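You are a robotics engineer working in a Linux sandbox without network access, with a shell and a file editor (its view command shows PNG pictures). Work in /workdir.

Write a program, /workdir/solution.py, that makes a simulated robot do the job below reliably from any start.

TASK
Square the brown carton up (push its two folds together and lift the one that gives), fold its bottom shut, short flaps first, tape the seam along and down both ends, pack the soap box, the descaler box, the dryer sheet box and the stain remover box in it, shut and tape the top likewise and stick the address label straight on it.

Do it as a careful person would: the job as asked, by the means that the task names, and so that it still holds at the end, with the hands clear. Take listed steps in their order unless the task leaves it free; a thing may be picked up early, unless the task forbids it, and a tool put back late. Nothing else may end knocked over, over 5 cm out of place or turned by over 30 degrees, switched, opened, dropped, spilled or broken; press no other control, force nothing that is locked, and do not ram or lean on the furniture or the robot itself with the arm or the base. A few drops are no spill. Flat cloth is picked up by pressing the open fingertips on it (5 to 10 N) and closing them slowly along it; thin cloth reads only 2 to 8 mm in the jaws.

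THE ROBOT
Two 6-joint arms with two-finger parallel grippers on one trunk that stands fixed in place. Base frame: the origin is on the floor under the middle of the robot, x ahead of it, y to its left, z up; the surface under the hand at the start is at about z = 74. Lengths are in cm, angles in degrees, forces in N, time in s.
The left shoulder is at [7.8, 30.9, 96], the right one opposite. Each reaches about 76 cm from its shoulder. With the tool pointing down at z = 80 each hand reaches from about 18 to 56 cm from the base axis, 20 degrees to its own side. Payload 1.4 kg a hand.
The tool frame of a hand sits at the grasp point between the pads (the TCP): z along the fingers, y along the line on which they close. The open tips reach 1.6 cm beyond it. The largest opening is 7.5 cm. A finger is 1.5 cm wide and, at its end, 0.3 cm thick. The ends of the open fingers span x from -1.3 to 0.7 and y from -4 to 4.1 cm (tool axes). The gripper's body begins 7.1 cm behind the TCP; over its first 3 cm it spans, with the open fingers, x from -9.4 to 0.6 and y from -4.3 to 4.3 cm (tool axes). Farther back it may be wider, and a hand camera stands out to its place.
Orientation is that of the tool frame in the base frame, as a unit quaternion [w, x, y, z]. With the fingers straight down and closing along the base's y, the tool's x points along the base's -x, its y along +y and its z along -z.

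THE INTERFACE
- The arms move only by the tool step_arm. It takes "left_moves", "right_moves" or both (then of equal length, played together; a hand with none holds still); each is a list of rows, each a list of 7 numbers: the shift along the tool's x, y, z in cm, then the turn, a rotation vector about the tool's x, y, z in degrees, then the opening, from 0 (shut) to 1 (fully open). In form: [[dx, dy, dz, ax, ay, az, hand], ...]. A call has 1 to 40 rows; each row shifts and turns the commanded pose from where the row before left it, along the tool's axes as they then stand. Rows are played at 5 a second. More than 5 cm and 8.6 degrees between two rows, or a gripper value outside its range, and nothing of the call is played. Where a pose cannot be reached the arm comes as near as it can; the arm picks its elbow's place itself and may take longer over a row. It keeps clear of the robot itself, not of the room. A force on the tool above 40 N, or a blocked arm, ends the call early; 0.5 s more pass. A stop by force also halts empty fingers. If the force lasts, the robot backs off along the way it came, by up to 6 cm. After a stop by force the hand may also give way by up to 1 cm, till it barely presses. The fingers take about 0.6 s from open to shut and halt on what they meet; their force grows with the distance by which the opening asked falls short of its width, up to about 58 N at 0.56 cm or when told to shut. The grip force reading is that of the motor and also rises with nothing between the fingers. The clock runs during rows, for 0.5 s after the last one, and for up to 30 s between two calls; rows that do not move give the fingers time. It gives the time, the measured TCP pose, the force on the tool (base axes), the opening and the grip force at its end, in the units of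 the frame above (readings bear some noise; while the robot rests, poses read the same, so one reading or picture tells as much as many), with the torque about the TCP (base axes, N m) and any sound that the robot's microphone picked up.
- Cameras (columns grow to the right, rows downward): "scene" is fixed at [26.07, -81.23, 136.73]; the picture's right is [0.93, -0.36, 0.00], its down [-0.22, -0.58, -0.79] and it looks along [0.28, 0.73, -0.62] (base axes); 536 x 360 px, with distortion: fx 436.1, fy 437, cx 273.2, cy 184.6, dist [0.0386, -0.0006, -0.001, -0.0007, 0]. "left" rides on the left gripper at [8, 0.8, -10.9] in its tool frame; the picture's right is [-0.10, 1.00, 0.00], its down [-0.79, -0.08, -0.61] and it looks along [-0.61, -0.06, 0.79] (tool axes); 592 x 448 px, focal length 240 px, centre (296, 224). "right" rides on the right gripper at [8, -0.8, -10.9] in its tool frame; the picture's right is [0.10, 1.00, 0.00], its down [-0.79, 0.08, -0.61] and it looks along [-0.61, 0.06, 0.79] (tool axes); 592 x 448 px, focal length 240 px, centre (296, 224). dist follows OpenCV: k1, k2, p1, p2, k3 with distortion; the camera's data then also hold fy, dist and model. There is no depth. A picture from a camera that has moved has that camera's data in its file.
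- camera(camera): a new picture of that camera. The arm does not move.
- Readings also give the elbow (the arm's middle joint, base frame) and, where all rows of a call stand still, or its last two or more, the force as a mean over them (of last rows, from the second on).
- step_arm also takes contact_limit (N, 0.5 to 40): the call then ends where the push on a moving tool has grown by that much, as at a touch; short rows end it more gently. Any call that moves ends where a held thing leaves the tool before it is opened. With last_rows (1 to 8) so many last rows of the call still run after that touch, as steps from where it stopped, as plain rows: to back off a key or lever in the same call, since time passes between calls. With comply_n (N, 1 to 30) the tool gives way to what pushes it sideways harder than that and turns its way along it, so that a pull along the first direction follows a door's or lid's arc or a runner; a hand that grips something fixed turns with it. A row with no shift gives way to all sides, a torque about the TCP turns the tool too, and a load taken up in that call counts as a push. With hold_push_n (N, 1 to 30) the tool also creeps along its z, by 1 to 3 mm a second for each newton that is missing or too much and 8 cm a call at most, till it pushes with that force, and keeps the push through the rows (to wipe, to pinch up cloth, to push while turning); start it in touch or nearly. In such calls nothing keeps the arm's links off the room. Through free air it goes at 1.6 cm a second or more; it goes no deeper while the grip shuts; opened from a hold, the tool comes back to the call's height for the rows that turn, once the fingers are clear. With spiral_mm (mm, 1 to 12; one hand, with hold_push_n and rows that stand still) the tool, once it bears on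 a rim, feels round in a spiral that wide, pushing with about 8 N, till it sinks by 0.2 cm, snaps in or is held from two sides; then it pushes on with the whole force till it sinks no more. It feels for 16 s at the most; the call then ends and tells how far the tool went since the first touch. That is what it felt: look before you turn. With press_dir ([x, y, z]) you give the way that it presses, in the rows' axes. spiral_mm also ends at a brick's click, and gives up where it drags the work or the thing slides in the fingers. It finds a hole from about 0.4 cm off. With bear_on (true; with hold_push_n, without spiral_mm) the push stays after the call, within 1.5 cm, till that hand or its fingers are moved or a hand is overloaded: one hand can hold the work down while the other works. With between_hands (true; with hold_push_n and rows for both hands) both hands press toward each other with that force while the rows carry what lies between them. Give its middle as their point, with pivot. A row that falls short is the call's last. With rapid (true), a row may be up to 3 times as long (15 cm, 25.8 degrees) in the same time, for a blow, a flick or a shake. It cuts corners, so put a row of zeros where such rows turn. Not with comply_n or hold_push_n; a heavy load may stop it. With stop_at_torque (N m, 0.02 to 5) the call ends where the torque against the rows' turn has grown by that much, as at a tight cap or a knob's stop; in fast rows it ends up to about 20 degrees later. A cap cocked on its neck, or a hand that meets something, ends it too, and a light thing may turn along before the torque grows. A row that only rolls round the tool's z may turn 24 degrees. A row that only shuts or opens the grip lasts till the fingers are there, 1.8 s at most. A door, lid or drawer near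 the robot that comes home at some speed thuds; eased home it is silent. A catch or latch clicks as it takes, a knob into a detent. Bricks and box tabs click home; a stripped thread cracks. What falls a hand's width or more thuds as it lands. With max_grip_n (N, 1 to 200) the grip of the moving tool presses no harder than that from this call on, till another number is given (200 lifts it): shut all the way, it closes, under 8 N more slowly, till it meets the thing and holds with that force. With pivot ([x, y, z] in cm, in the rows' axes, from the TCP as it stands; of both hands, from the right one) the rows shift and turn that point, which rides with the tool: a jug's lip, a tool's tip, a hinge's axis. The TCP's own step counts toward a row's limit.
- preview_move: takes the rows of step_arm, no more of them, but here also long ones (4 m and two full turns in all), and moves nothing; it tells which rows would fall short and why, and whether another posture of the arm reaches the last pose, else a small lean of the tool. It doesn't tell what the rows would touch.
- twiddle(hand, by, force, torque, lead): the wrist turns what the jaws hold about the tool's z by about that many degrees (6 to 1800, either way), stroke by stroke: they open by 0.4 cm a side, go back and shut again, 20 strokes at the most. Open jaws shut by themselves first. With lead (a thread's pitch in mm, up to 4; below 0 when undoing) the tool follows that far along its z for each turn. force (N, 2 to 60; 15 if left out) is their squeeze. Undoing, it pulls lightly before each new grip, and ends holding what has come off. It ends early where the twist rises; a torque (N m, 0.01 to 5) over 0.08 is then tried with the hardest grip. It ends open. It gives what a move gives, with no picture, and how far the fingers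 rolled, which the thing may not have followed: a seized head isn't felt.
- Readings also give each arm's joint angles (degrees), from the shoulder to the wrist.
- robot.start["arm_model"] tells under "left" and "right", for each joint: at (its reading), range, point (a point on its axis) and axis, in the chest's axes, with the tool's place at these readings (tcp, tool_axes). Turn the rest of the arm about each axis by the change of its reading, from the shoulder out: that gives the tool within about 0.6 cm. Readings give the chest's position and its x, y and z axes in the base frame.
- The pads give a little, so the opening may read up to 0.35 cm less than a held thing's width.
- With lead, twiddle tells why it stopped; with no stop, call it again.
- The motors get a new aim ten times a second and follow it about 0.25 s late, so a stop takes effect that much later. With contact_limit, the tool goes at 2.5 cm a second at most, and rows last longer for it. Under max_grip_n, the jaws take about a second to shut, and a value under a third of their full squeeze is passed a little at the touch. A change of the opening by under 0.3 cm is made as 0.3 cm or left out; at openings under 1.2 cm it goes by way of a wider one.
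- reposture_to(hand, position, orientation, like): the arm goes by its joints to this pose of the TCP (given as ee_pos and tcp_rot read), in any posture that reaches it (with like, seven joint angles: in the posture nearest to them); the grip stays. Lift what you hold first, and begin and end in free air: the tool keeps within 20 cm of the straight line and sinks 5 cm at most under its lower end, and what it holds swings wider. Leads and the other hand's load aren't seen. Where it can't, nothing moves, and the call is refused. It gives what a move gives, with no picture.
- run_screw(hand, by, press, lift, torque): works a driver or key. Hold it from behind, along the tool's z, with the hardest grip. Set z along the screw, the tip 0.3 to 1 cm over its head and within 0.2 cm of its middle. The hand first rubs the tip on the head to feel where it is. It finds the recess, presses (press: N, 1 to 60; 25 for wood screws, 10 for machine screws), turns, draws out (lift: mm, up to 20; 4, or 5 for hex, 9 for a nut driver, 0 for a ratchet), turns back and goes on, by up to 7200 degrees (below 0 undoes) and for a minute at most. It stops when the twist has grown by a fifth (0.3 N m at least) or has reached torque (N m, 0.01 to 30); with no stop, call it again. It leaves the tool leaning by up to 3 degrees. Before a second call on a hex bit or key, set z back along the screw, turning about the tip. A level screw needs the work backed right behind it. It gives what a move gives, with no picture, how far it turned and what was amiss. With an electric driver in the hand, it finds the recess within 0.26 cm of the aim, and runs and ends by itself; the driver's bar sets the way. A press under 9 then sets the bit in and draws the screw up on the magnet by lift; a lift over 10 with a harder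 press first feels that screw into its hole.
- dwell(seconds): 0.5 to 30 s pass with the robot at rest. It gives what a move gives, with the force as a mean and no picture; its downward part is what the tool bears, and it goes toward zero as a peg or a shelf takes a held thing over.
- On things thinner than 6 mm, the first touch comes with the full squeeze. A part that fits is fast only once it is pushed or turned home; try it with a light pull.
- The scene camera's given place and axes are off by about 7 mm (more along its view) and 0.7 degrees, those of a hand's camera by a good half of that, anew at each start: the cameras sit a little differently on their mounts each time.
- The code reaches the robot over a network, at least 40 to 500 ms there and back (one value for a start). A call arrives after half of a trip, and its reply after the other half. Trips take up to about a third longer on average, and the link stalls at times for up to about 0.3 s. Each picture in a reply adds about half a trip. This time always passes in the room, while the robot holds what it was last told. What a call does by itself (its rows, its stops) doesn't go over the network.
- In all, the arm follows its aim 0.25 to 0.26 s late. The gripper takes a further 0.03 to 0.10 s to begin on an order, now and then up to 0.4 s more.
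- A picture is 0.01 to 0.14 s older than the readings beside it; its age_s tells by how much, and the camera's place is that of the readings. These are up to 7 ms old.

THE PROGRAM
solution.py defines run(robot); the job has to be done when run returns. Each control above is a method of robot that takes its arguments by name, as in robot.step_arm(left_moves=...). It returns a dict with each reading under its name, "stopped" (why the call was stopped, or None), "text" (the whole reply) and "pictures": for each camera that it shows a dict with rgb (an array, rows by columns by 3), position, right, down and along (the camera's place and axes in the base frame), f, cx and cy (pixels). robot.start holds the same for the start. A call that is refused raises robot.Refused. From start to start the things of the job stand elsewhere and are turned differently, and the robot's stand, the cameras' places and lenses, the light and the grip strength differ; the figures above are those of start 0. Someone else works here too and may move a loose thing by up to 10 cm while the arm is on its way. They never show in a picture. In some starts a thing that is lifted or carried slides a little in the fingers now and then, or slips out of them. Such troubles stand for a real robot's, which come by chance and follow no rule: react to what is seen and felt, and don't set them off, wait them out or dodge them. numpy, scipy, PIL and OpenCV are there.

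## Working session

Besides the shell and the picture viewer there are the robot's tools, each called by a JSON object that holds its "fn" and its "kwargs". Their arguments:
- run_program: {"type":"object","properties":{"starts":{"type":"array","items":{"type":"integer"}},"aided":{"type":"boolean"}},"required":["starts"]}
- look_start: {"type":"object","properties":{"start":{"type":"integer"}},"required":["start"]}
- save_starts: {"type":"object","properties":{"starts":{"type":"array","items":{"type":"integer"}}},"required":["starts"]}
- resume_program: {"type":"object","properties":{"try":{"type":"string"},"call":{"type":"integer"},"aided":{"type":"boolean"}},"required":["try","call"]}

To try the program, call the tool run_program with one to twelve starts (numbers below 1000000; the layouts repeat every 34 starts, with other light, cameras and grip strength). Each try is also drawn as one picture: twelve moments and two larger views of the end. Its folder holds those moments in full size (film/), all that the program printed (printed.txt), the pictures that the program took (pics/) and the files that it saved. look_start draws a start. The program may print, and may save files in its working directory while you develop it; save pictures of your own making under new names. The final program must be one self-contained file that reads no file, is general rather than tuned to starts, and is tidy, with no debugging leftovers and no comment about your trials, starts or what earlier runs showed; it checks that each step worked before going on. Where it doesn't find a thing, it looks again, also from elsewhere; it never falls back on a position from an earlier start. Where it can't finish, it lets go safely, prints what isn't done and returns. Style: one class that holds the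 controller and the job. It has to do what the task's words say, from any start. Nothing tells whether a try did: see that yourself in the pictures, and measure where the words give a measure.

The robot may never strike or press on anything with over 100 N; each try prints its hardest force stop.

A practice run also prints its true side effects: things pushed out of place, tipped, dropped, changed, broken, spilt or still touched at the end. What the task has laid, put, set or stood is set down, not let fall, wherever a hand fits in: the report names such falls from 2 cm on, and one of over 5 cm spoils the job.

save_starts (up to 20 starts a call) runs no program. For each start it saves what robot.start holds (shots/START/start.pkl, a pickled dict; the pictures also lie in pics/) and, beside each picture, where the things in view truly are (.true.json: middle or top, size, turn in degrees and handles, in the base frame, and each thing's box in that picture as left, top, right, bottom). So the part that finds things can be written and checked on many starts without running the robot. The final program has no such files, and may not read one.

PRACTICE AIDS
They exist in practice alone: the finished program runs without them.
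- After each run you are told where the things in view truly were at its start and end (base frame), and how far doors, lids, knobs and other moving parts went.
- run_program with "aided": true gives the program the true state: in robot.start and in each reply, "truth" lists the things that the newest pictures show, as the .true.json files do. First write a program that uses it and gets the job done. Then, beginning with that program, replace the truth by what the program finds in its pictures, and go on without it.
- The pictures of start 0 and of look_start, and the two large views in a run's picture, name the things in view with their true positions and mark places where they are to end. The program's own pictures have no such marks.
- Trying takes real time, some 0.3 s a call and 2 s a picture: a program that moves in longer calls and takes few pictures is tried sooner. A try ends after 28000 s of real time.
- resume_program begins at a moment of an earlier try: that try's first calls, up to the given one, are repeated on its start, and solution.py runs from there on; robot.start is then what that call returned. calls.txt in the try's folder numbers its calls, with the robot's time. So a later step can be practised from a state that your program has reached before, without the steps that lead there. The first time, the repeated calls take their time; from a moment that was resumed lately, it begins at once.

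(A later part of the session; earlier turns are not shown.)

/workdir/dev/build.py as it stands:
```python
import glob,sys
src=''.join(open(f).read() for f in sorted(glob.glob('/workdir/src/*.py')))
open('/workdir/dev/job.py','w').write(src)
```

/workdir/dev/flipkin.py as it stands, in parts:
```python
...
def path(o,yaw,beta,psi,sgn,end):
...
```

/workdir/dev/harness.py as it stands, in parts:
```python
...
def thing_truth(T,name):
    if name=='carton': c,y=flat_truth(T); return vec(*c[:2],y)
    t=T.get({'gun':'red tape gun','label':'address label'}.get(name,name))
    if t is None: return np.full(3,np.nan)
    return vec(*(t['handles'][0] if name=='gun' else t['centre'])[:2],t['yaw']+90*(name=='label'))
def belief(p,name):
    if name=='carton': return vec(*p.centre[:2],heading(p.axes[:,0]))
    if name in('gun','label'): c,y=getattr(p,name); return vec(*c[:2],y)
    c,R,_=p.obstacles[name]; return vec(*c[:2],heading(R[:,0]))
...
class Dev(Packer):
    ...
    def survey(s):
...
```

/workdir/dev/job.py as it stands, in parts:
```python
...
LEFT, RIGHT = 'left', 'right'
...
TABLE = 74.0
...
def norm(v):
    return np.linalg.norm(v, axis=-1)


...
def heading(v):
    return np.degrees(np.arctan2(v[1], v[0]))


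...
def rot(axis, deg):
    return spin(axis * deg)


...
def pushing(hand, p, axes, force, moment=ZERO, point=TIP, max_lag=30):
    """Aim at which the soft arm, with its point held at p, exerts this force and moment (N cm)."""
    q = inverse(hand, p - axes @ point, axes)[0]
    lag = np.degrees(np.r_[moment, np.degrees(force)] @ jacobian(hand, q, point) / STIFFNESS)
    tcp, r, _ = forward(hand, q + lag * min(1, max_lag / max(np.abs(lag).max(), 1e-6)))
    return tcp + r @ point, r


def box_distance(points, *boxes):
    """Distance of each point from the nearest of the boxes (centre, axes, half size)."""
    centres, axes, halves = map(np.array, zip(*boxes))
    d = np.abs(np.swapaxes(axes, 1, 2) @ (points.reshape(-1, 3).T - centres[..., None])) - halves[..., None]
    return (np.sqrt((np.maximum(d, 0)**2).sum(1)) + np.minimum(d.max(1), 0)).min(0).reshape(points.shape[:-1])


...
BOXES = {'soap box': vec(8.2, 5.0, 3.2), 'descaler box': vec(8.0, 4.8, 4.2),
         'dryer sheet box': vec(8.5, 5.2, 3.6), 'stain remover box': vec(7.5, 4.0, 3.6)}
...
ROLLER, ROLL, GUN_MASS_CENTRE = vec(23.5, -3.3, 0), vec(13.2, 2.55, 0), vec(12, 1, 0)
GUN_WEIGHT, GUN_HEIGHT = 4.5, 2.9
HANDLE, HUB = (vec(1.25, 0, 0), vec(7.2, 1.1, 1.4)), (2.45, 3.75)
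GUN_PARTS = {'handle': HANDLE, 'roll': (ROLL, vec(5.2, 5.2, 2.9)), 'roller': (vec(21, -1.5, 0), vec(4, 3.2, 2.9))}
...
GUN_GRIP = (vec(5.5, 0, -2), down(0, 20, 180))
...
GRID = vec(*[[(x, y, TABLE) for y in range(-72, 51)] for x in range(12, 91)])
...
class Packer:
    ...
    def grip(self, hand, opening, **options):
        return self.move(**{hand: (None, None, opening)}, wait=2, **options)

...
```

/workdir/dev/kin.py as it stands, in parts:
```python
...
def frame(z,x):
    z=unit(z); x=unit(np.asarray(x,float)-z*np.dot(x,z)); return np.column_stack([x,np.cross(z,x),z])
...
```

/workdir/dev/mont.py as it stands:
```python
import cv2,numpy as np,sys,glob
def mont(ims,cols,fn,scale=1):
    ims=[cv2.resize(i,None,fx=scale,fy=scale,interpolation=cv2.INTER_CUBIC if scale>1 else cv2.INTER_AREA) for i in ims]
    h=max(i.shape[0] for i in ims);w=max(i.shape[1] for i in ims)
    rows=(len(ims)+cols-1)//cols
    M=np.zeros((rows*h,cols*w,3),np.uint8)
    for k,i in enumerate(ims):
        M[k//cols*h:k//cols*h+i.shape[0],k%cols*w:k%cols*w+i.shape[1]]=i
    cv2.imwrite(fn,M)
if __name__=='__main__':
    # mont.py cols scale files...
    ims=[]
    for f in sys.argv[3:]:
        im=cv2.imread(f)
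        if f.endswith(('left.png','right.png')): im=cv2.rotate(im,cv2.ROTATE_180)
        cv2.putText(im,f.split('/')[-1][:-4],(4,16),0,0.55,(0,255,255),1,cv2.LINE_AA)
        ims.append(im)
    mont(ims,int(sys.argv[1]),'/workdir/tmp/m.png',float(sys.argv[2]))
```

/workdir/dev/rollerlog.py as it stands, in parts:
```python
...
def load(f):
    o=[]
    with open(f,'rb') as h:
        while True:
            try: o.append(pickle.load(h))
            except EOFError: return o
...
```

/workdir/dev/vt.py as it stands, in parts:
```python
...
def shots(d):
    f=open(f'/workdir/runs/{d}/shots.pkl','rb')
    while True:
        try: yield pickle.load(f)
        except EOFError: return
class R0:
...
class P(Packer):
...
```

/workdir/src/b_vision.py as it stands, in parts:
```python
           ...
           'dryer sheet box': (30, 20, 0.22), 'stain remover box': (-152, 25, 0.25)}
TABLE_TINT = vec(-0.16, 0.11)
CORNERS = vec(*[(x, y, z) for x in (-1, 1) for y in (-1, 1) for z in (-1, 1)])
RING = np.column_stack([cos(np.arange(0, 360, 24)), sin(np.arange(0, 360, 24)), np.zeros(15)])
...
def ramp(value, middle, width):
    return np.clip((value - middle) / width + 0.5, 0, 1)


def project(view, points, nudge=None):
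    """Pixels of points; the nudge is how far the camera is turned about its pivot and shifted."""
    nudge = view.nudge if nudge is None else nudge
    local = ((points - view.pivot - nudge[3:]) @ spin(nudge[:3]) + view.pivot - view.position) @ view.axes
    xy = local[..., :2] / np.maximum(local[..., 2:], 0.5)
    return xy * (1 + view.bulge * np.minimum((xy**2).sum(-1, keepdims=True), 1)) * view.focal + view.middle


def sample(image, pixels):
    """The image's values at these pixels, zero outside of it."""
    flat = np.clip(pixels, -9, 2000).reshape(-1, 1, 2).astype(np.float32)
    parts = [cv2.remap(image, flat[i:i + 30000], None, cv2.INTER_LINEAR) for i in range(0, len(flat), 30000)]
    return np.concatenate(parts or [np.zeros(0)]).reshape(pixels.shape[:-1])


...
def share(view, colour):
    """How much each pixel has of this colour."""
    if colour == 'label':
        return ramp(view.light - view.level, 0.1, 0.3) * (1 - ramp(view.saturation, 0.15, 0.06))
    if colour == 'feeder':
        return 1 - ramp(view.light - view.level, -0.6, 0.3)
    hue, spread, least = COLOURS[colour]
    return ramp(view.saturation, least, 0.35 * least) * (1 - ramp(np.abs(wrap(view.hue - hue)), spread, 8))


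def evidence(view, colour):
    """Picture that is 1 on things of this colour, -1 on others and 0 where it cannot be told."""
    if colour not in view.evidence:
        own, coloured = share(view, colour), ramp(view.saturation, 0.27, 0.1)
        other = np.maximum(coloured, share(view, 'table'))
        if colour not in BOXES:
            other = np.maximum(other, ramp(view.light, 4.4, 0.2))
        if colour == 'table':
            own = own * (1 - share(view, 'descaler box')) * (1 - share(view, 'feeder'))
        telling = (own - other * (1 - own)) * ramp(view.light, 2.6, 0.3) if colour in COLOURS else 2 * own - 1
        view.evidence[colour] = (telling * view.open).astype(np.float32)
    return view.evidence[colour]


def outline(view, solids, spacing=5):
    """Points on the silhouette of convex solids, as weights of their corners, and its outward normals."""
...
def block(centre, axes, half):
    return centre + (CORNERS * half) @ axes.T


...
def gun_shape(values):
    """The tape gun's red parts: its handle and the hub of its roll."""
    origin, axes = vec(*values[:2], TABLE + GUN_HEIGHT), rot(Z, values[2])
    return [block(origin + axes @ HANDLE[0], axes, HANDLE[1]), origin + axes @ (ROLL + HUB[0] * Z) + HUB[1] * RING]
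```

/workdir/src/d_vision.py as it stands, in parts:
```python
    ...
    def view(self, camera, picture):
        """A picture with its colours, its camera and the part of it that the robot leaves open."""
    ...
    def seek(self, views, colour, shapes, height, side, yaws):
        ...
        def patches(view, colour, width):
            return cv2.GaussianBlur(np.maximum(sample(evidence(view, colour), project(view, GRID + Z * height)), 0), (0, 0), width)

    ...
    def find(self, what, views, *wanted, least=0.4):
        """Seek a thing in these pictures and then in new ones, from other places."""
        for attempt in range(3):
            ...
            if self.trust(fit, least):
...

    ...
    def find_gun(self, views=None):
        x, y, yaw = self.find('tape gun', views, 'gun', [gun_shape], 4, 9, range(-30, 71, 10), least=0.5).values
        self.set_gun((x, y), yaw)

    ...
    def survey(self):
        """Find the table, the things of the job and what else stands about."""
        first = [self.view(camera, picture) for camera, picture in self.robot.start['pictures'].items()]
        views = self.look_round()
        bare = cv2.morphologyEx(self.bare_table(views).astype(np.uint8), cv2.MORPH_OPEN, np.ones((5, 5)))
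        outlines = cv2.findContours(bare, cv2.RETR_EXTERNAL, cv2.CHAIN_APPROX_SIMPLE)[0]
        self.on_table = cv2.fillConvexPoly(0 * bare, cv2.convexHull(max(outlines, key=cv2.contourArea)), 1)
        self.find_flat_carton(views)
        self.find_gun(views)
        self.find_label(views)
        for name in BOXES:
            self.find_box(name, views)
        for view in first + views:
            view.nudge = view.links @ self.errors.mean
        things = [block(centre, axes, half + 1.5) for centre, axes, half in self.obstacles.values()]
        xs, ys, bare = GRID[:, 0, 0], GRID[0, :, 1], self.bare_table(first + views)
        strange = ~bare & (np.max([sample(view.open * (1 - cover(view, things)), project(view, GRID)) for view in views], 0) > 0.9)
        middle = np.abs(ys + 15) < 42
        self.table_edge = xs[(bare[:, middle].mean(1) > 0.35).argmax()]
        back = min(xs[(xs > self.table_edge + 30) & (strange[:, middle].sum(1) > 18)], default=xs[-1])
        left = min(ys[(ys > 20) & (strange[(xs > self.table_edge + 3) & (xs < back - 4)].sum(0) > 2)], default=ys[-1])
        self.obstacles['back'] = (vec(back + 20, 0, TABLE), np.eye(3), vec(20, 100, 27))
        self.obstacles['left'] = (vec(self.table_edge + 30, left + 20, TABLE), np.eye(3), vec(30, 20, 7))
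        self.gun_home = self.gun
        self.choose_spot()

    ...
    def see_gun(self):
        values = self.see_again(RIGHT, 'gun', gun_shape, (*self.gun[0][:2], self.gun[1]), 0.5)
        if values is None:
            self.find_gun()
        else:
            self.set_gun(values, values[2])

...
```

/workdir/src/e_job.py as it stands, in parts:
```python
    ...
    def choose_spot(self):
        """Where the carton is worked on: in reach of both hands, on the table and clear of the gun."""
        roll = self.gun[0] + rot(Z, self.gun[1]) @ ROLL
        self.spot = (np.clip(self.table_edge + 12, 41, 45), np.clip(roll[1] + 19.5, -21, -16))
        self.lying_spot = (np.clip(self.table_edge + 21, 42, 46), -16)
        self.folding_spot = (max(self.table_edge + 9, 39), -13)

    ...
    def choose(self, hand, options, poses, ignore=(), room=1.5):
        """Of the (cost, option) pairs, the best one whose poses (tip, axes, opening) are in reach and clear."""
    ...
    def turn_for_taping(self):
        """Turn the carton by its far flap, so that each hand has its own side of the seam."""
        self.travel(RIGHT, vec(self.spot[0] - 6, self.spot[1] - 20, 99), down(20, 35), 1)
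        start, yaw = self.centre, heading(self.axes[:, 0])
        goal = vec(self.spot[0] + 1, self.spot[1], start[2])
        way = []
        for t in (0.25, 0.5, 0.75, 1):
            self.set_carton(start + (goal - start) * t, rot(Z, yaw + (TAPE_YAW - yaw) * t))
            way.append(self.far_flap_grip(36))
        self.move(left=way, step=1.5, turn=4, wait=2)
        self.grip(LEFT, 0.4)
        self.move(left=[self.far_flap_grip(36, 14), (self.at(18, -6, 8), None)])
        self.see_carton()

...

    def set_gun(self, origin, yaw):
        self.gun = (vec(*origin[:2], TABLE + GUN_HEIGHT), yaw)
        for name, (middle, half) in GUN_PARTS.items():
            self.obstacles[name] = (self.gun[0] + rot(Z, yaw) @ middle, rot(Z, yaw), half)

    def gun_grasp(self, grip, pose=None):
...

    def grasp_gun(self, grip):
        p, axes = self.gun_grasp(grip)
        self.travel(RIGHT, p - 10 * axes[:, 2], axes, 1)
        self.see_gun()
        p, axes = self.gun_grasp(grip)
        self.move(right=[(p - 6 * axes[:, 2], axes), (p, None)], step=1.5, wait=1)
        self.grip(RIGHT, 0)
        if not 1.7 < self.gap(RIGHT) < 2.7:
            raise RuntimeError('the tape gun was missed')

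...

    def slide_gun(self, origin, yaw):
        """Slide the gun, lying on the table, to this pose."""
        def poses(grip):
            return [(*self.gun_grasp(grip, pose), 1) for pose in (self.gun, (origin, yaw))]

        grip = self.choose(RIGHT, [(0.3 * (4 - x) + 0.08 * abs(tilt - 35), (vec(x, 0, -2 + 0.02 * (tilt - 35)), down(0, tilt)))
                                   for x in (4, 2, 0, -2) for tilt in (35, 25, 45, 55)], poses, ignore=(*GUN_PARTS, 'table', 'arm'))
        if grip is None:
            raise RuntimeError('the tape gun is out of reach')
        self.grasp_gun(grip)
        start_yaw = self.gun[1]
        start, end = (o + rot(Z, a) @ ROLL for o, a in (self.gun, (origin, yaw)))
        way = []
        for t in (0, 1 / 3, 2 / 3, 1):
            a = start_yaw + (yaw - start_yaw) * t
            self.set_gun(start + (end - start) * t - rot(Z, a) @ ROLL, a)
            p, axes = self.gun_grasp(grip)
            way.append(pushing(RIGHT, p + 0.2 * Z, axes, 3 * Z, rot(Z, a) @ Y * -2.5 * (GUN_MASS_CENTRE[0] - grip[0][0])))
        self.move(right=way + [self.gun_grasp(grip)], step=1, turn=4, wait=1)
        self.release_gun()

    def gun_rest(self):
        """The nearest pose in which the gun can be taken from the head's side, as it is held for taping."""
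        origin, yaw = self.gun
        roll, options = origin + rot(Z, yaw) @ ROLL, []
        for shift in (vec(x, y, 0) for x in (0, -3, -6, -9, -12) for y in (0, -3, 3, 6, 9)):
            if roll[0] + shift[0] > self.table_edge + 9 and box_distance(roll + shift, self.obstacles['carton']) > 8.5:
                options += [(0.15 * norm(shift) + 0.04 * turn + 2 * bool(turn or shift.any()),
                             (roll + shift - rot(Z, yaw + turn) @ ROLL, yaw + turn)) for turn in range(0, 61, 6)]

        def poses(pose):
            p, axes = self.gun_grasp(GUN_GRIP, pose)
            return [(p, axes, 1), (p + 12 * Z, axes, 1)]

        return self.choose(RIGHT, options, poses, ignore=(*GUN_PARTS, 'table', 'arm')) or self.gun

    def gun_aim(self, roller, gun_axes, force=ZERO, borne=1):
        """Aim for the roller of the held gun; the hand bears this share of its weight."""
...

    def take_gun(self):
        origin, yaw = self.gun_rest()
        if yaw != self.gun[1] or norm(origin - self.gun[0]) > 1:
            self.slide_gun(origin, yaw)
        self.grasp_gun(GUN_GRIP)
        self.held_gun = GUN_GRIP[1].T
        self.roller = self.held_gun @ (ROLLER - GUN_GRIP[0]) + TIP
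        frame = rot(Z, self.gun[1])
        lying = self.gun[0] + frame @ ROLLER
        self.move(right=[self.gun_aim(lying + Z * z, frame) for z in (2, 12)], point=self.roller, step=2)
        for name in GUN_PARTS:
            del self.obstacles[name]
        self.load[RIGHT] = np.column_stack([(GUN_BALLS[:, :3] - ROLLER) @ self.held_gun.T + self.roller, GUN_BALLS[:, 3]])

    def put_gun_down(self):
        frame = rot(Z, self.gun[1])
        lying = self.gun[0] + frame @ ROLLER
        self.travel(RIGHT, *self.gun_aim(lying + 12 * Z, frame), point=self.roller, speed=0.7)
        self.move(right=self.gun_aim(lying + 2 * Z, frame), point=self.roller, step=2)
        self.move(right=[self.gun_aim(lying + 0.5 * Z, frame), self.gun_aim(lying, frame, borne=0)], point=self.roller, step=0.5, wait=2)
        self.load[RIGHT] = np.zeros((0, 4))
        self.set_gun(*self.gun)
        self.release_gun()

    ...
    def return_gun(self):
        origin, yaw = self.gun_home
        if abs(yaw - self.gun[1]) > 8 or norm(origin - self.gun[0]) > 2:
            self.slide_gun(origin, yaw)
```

View /workdir/tmp/v16.png

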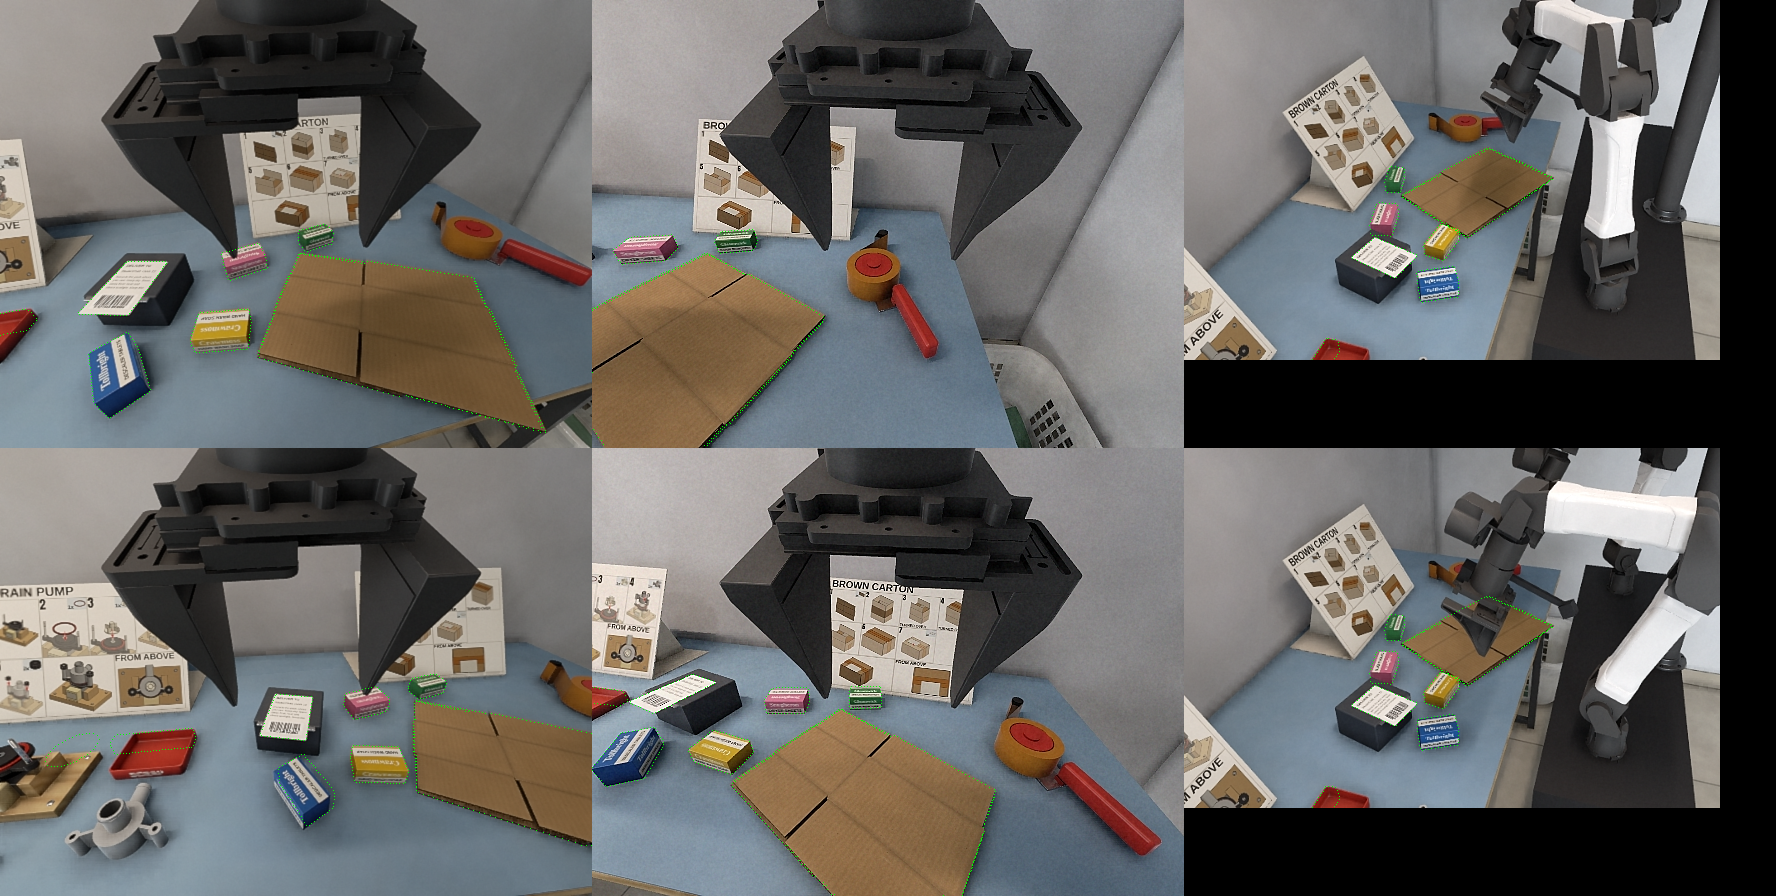

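```bash
cd /workdir; cat > dev/ev.py <<'E'
import sys; sys.path.insert(0,'/workdir/dev')
from vt import *
ims=[]
for a in sys.argv[1:]:
    d,name=a.split(':'); name=[b for b in BOXES if b.startswith(name)][0]
    S=[s for s,_ in zip(shots(d),range(6))]; n=int(d.split('start')[1])
    try: st=pickle.load(open(f'/workdir/runs/{d}/start.pkl','rb'))
    except OSError: st=pickle.load(open(f'/workdir/shots/{n}/start.pkl','rb'))
    p=P(R0(st)); p.shots=S; p.fits={}; p.survey(); f,sh=p.fits[name]
    row=[[],[]]
    for v in [f.views[i] for i in (0,3,4,2)]:
        c=project(v,sh(f.values)[0]).mean(0); r=max(22,int(np.ptp(project(v,sh(f.values)[0]),axis=0).max()*.75)); r=min(r,100)
        M=np.array([[100/r,0,100-(c[0]+.5)*100/r+.5*100/r],[0,100/r,100-(c[1])*100/r]])
        A=cv2.warpAffine(v.rgb[:,:,::-1],M,(200,200)); E=cv2.warpAffine(np.dstack([(evidence(v,name)*127+128).astype(np.uint8)]*3),M,(200,200))
        w,nn=outline(v,sh(f.values),2)
        for q in project(v,w@sh(f.values)[0]): cv2.circle(E,tuple(np.clip(M@[*q,1],-999,999).round().astype(int)),1,(0,0,255),-1)
        ims+=[A,E]
mont(ims,8,'/workdir/tmp/m.png')
E
python - <<'E'
f='/workdir/src/b_vision.py'; s=open(f).read()
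s=s.replace('''    """The tape gun's red parts: its handle and the hub of its roll."""
    origin, axes = vec(*values[:2], TABLE + GUN_HEIGHT), rot(Z, values[2])
    return [block(origin + axes @ HANDLE[0], axes, HANDLE[1]), origin + axes @ (ROLL + HUB[0] * Z) + HUB[1] * RING]''','''    """The tape gun's red parts, its handle and the hub of its roll, from the roll's place and the heading."""
    roll, axes = vec(*values[:2], TABLE + GUN_HEIGHT), rot(Z, values[2])
    return [block(roll + axes @ (HANDLE[0] - ROLL), axes, HANDLE[1]), roll + HUB[0] * Z + HUB[1] * RING]''')
s=s.replace("TABLE_TINT = ","COMPANIONS = {'label': 'feeder', 'gun': 'tape'}  # the colour that goes with a thing's own\nTABLE_TINT = ")
open(f,'w').write(s)
f='/workdir/src/d_vision.py'; s=open(f).read()
s=s.replace('''        if colour == 'label':
            maps = [np.sqrt(white * patches(view, 'feeder', 4)) for white, view in zip(maps, views)]''','''        if colour in COMPANIONS:
            maps = [np.sqrt(own * patches(view, COMPANIONS[colour], 4)) for own, view in zip(maps, views)]''')
s=s.replace('''        x, y, yaw = self.find('tape gun', views, 'gun', [gun_shape], 4, 9, range(-30, 71, 10), least=0.5).values
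        self.set_gun((x, y), yaw)''','''        self.set_gun(*self.find('tape gun', views, 'gun', [gun_shape], 5, 6, range(-30, 91, 8), least=0.5).values)''')
s=s.replace('''gun_shape, (*self.gun[0][:2], self.gun[1]), 0.5)''','''gun_shape, self.gun, 0.5)''').replace("self.set_gun(values, values[2])","self.set_gun(*values)")
open(f,'w').write(s)

f='/workdir/src/e_job.py'; s=open(f).read()
s=s.replace('''        roll = self.gun[0] + rot(Z, self.gun[1]) @ ROLL
        self.spot = (np.clip(self.table_edge + 12, 41, 45), np.clip(roll[1] + 19.5, -21, -16))''','''        self.spot = (np.clip(self.table_edge + 12, 41, 45), np.clip(self.gun[1] + 19.5, -21, -16))''')
a=s.index("    def set_gun("); b=s.index("    def grasp_gun(")
s=s[:a]+'''    def set_gun(self, x, y, yaw):
        """Note where the gun's roll lies and the heading from its handle to its head."""
        self.gun = vec(x, y, yaw)
        for name, (middle, half) in GUN_PARTS.items():
            self.obstacles[name] = (*self.on_gun(middle), half)

    def on_gun(self, point, axes=np.eye(3), pose=None):
        """A point and axes of the lying gun, in the base frame."""
        x, y, yaw = self.gun if pose is None else pose
        return vec(x, y, TABLE + GUN_HEIGHT) + rot(Z, yaw) @ (point - ROLL), rot(Z, yaw) @ axes

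'''+s[b:]
s=s.replace("self.gun_grasp(grip)","self.on_gun(*grip)").replace("self.gun_grasp(grip, pose)","self.on_gun(*grip, pose)").replace("self.gun_grasp(GUN_GRIP, pose)","self.on_gun(*GUN_GRIP, pose)")
s=s.replace("def slide_gun(self, origin, yaw):","def slide_gun(self, goal):").replace("for pose in (self.gun, (origin, yaw))]","for pose in (self.gun, goal)]")
s=s.replace('''        start_yaw = self.gun[1]
        start, end = (o + rot(Z, a) @ ROLL for o, a in (self.gun, (origin, yaw)))
        way = []
        for t in (0, 1 / 3, 2 / 3, 1):
            a = start_yaw + (yaw - start_yaw) * t
            self.set_gun(start + (end - start) * t - rot(Z, a) @ ROLL, a)
            p, axes = self.on_gun(*grip)
            way.append(pushing(RIGHT, p + 0.2 * Z, axes, 3 * Z, rot(Z, a) @ Y * -2.5 * (GUN_MASS_CENTRE[0] - grip[0][0])))
''','''        way = []
        for pose in np.linspace(self.gun, goal, 4):
            self.set_gun(*pose)
            p, axes = self.on_gun(*grip)
            way.append(pushing(RIGHT, p + 0.2 * Z, axes, 3 * Z, rot(Z, pose[2]) @ Y * -2.5 * (GUN_MASS_CENTRE[0] - grip[0][0])))
''')
a=s.index("        origin, yaw = self.gun\n        roll, options"); b=s.index("        def poses(pose):\n            p, axes = self.on_gun(*GUN_GRIP")
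s=s[:a]+'''        roll, options = self.on_gun(ROLL)[0], []
        for shift in (vec(x, y, 0) for x in (0, -3, -6, -9, -12) for y in (0, -3, 3, 6, 9)):
            if roll[0] + shift[0] > self.table_edge + 9 and box_distance(roll + shift, self.obstacles['carton']) > 8.5:
                options += [(0.15 * norm(shift) + 0.04 * turn + 2 * bool(turn or shift.any()), self.gun + shift + turn * Z)
                            for turn in range(0, 61, 6)]

'''+s[b:]
s=s.replace('''        return self.choose(RIGHT, options, poses, ignore=(*GUN_PARTS, 'table', 'arm')) or self.gun
''','''        pose = self.choose(RIGHT, options, poses, ignore=(*GUN_PARTS, 'table', 'arm'))
        return self.gun if pose is None else pose
''')
s=s.replace('''        origin, yaw = self.gun_rest()
        if yaw != self.gun[1] or norm(origin - self.gun[0]) > 1:
            self.slide_gun(origin, yaw)
''','''        rest = self.gun_rest()
        if norm(rest - self.gun) > 1:
            self.slide_gun(rest)
''')
s=s.replace('''        frame = rot(Z, self.gun[1])
        lying = self.gun[0] + frame @ ROLLER
''','''        resting, frame = self.on_gun(ROLLER)
''').replace("gun_aim(lying +","gun_aim(resting +").replace("gun_aim(lying,","gun_aim(resting,")
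s=s.replace('''        origin, yaw = self.gun_home
        if abs(yaw - self.gun[1]) > 8 or norm(origin - self.gun[0]) > 2:
            self.slide_gun(origin, yaw)''','''        if abs(self.gun_home[2] - self.gun[2]) > 8 or norm((self.gun_home - self.gun)[:2]) > 2:
            self.slide_gun(self.gun_home)''')
open(f,'w').write(s)
f='/workdir/dev/harness.py'; s=open(f).read()
s=s.replace("    return vec(*(t['handles'][0] if name=='gun' else t['centre'])[:2],t['yaw']+90*(name=='label'))","    return vec(*(t['handles'][0]+rot(Z,t['yaw'])@ROLL if name=='gun' else t['centre'])[:2],t['yaw']+90*(name=='label'))")
s=s.replace("    if name in('gun','label'): c,y=getattr(p,name); return vec(*c[:2],y)","    if name=='gun': return p.gun.copy()\n    if name=='label': c,y=p.label; return vec(*c[:2],y)")
open(f,'w').write(s)
E
python dev/build.py; export OMP_NUM_THREADS=1 OPENBLAS_NUM_THREADS=1; python dev/ev.py 071_start3:soap 071_start3:desc 071_start8:stai 071_start16:desc 071_start16:drye;  python dev/vt.py 071_start3 071_start16 071_start8
```

```text
071_start3 cart[-0.7 -0.  -0.3] gun[-0.5  0.2  1.5] labe[-1.1 -0.1 -0.1] soap[-0.4  0.3 -0.6] desc[-0.2  0.2 -2.9] drye[-0.8  0.3  2.1] stai[-0.7  0.6  0.8] edge 25 back 69 left 50  q 0.99 0.81 0.87 0.37 0.41 0.74 0.87 3s
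    [-1.1  0.3 -0.7  2.1 -2.3  0.8  0.   0.3 -0.9  1.2  0.1  1. ] [0.5 0.7 1.1 0.8 0.4 0.6]Traceback (most recent call last):
  File "/workdir/dev/ev.py", line 9, in <module>
    p=P(R0(st)); p.shots=S; p.fits={}; p.survey(); f,sh=p.fits[name]
                                       ~~~~~~~~^^
  File "/workdir/dev/job.py", line 654, in survey
    self.find_gun(views)
    ~~~~~~~~~~~~~^^^^^^^
  File "/workdir/dev/job.py", line 633, in find_gun
    self.set_gun(*self.find('tape gun', views, 'gun', [gun_shape], 5, 6, range(-30, 91, 8), least=0.5).values)
                  ^^^^^^^^^^^^^^^^^^^^^^^^^^^^^^^^^^^^^^^^^^^^^^^^^^^^^^^^^^^^^^^^^^^^^^^^^^^^^^^^^^^^^^^^^^^
AttributeError: 'NoneType' object has no attribute 'values'
Traceback (most recent call last):
  File "/workdir/dev/vt.py", line 32, in <module>
    p=P(R0(st)); p.shots=S; p.fits={}; p.survey(); T=S[-1]['T']
                                       ~~~~~~~~^^
  File "/workdir/dev/job.py", line 654, in survey
    self.find_gun(views)
    ~~~~~~~~~~~~~^^^^^^^
  File "/workdir/dev/job.py", line 633, in find_gun
    self.set_gun(*self.find('tape gun', views, 'gun', [gun_shape], 5, 6, range(-30, 91, 8), least=0.5).values)
                  ^^^^^^^^^^^^^^^^^^^^^^^^^^^^^^^^^^^^^^^^^^^^^^^^^^^^^^^^^^^^^^^^^^^^^^^^^^^^^^^^^^^^^^^^^^^
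AttributeError: 'NoneType' object has no attribute 'values'
```

View /workdir/tmp/m.png

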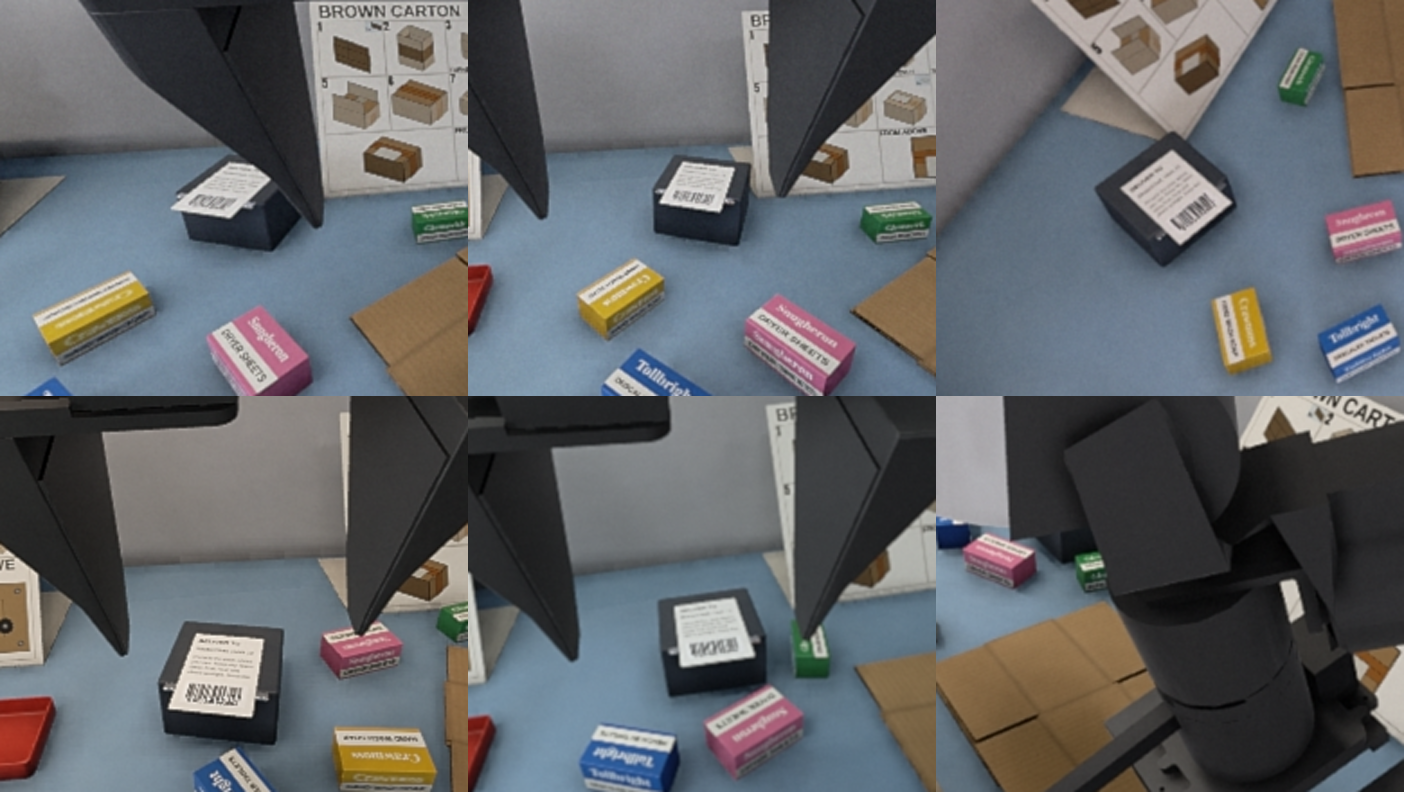

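```bash
cd /workdir; python - <<'E'
f='/workdir/src/d_vision.py'; s=open(f).read()
s=s.replace('''        self.on_table = cv2.fillConvexPoly(0 * bare, cv2.convexHull(max(outlines, key=cv2.contourArea)), 1)''','''        corners = np.vstack([part for part in outlines if cv2.contourArea(part) > 100])
        self.on_table = cv2.fillConvexPoly(0 * bare, cv2.convexHull(corners), 1)''')
open(f,'w').write(s)
E
python dev/build.py; export OMP_NUM_THREADS=1 OPENBLAS_NUM_THREADS=1; python dev/ev.py 071_start3:soap 071_start3:desc 071_start8:stai 071_start16:desc 071_start16:drye;  python dev/vt.py 071_start16 071_start8
```

```text
071_start16 cart[-0.4 -0.2 -0.1] gun[-0.2 -0.6  0.4] labe[-0.3 -0.4  0. ] soap[-0.2 -0.3  0. ] desc[ 0.  -0.7 -0.7] drye[-0.1 -0.5 -0.3] stai[-0.2 -0.3  0.2] edge 25 back 69 left 46  q 0.93 0.82 0.94 0.62 0.51 0.79 0.57 3s
    [ 0.9  0.6 -0.6  0.7  1.9 -0.1 -0.2 -0.  -0.9  0.6  0.7 -0.7] [0.5 0.7 1.  0.7 0.4 0.6]
071_start8 cart[ 0.1 -0.2 -0.5] gun[ 0.3 -0.7 -0.3] labe[-0.1 -0.5  0.1] soap[-0.1 -0.6  0.3] desc[ 0.2 -0.4 -0.5] drye[ 0.4 -0.5  0.4] stai[ 0.6 -0.5  2. ] edge 30 back 74 left 45  q 0.96 0.85 0.93 0.60 0.65 0.92 0.42 3s
    [ 0.  -1.1  1.1 -4.2  1.8 -0.8  0.1  1.1 -1.9  3.1  2.1 -0.5] [0.5 0.6 0.9 0.7 0.4 0.6]
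```

View /workdir/tmp/m.png

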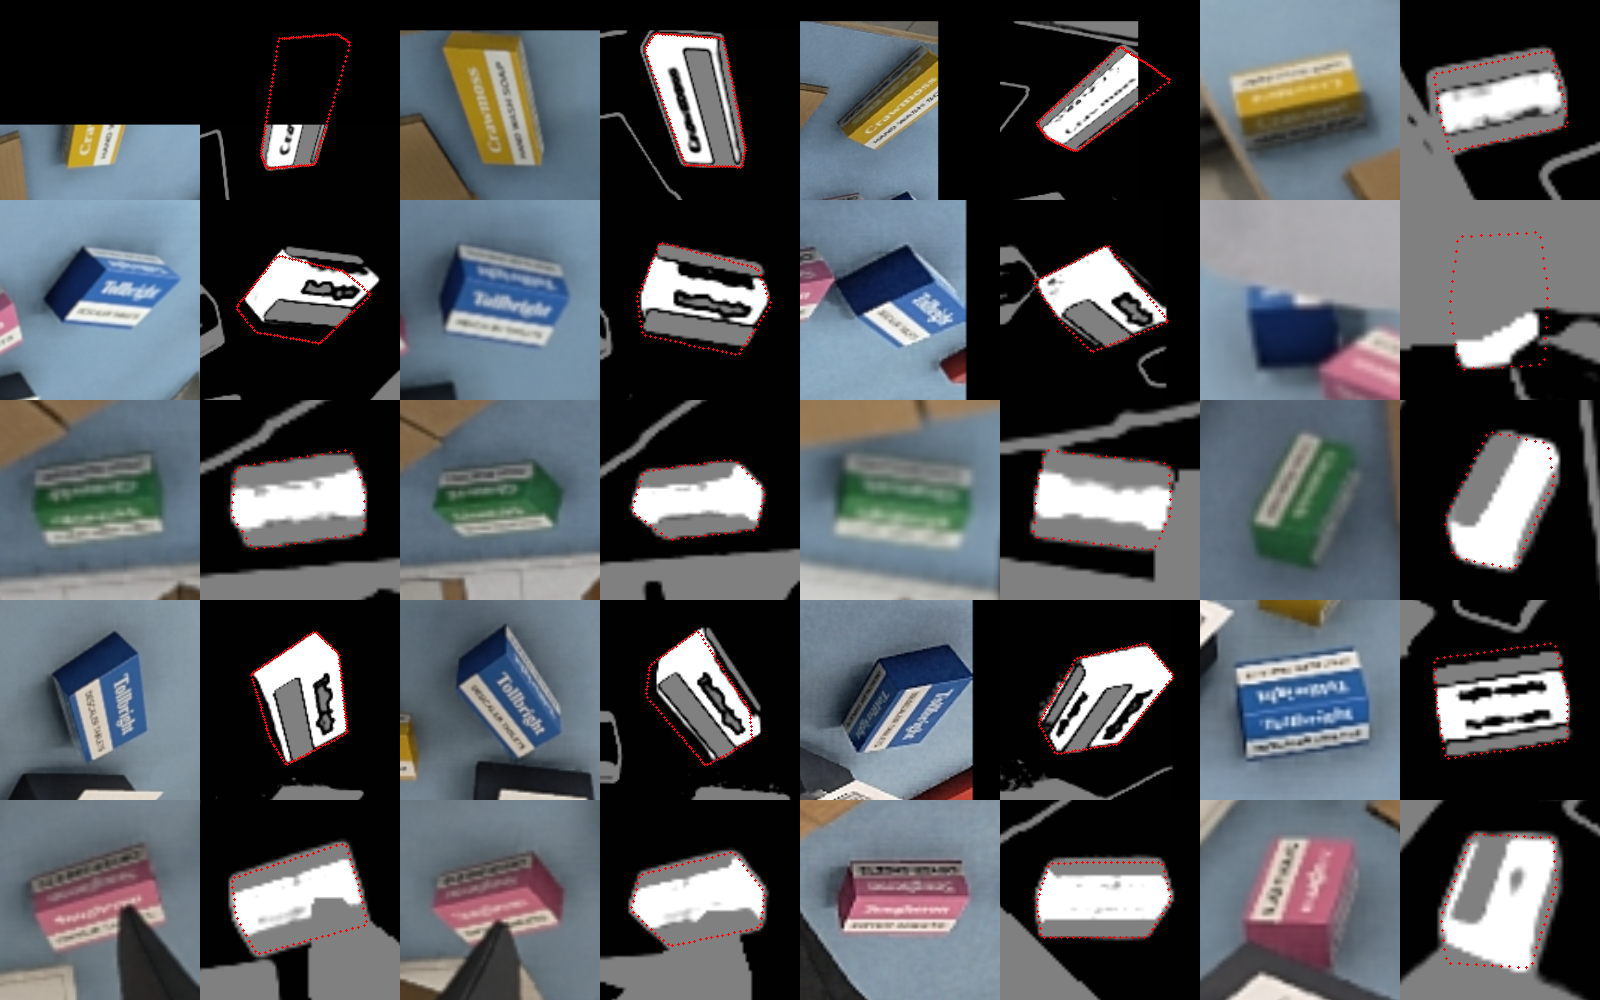

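```bash
cd /workdir; python - <<'E'
f='/workdir/src/b_vision.py'; s=open(f).read()
s=s.replace('''        view.evidence[colour] = (telling''','''        if colour in BOXES:  # they have white bands and lettering
            telling = (telling + 0.7 * (1 - other) * (1 - own) * ramp(view.light - view.level, -1, 0.3)).astype(np.float32)
            telling = cv2.morphologyEx(cv2.morphologyEx(telling, cv2.MORPH_OPEN, np.ones((2, 2))[:1, :1]), cv2.MORPH_CLOSE, DISC)
        view.evidence[colour] = (telling''').replace("cv2.morphologyEx(cv2.morphologyEx(telling, cv2.MORPH_OPEN, np.ones((2, 2))[:1, :1]), cv2.MORPH_CLOSE, DISC)","cv2.morphologyEx(cv2.morphologyEx(telling, cv2.MORPH_CLOSE, DISC), cv2.MORPH_OPEN, DISC)")
s=s.replace("TABLE_TINT = ","DISC = cv2.getStructuringElement(cv2.MORPH_ELLIPSE, (5, 5))\nTABLE_TINT = ")
open(f,'w').write(s)
f='/workdir/src/d_vision.py'; s=open(f).read()
s=s.replace('''            return cv2.GaussianBlur(np.maximum(sample(evidence(view, colour), project(view, GRID + Z * height)), 0), (0, 0), width)''','''            picture = (share(view, colour) * view.open).astype(np.float32)
            return cv2.GaussianBlur(sample(picture, project(view, GRID + Z * height)), (0, 0), width)''')
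open(f,'w').write(s)
E
python dev/build.py; export OMP_NUM_THREADS=1 OPENBLAS_NUM_THREADS=1; python dev/ev.py 071_start3:soap 071_start3:desc 071_start16:desc ;  python dev/vt.py 071_start3 071_start16 071_start8
```

```text
071_start3 cart[-0.7 -0.  -0.3] gun[-0.5  0.2  1.5] labe[-1.1 -0.1 -0.1] soap[-0.5  0.2  0.5] desc[-0.5  0.5 -1.7] drye[-1.   0.1 -0.3] stai[-0.8  0.4  0.7] edge 25 back 69 left 50  q 0.99 0.81 0.87 0.85 0.73 0.88 0.94 3s
    [-1.1 -0.2  0.2  1.6 -2.3  0.9  0.1  0.4 -0.9  1.2  0.1  1.1] [0.5 0.7 1.  0.7 0.4 0.6]
071_start16 cart[-0.4 -0.2 -0.1] gun[-0.2 -0.6  0.4] labe[-0.3 -0.4  0. ] soap[-0.4 -0.3 -0.2] desc[-0.2 -0.4  0.2] drye[-0.4 -0.6 -1.2] stai[-0.5 -0.3 -0.2] edge 25 back 69 left 46  q 0.93 0.82 0.94 0.94 0.70 0.88 0.55 3s
    [ 0.9  0.3 -0.2  0.6  2.1 -0.2 -0.1  0.2 -1.   0.6  0.7 -0.6] [0.5 0.6 0.9 0.7 0.4 0.6]
071_start8 cart[ 0.1 -0.2 -0.5] gun[ 0.3 -0.7 -0.3] labe[-0.1 -0.5  0.1] soap[-0.1 -0.7 -1.2] desc[ 0.2 -0.6 -0.5] drye[ 0.1 -0.4  0.3] stai[ 0.2 -0.6 -0.4] edge 30 back 75 left 45  q 0.96 0.85 0.93 0.90 0.78 0.96 0.88 3s
    [ 0.  -1.2  1.4 -4.3  2.  -0.8  0.   1.3 -2.   3.1  2.  -0.6] [0.5 0.6 0.9 0.7 0.4 0.6]
```

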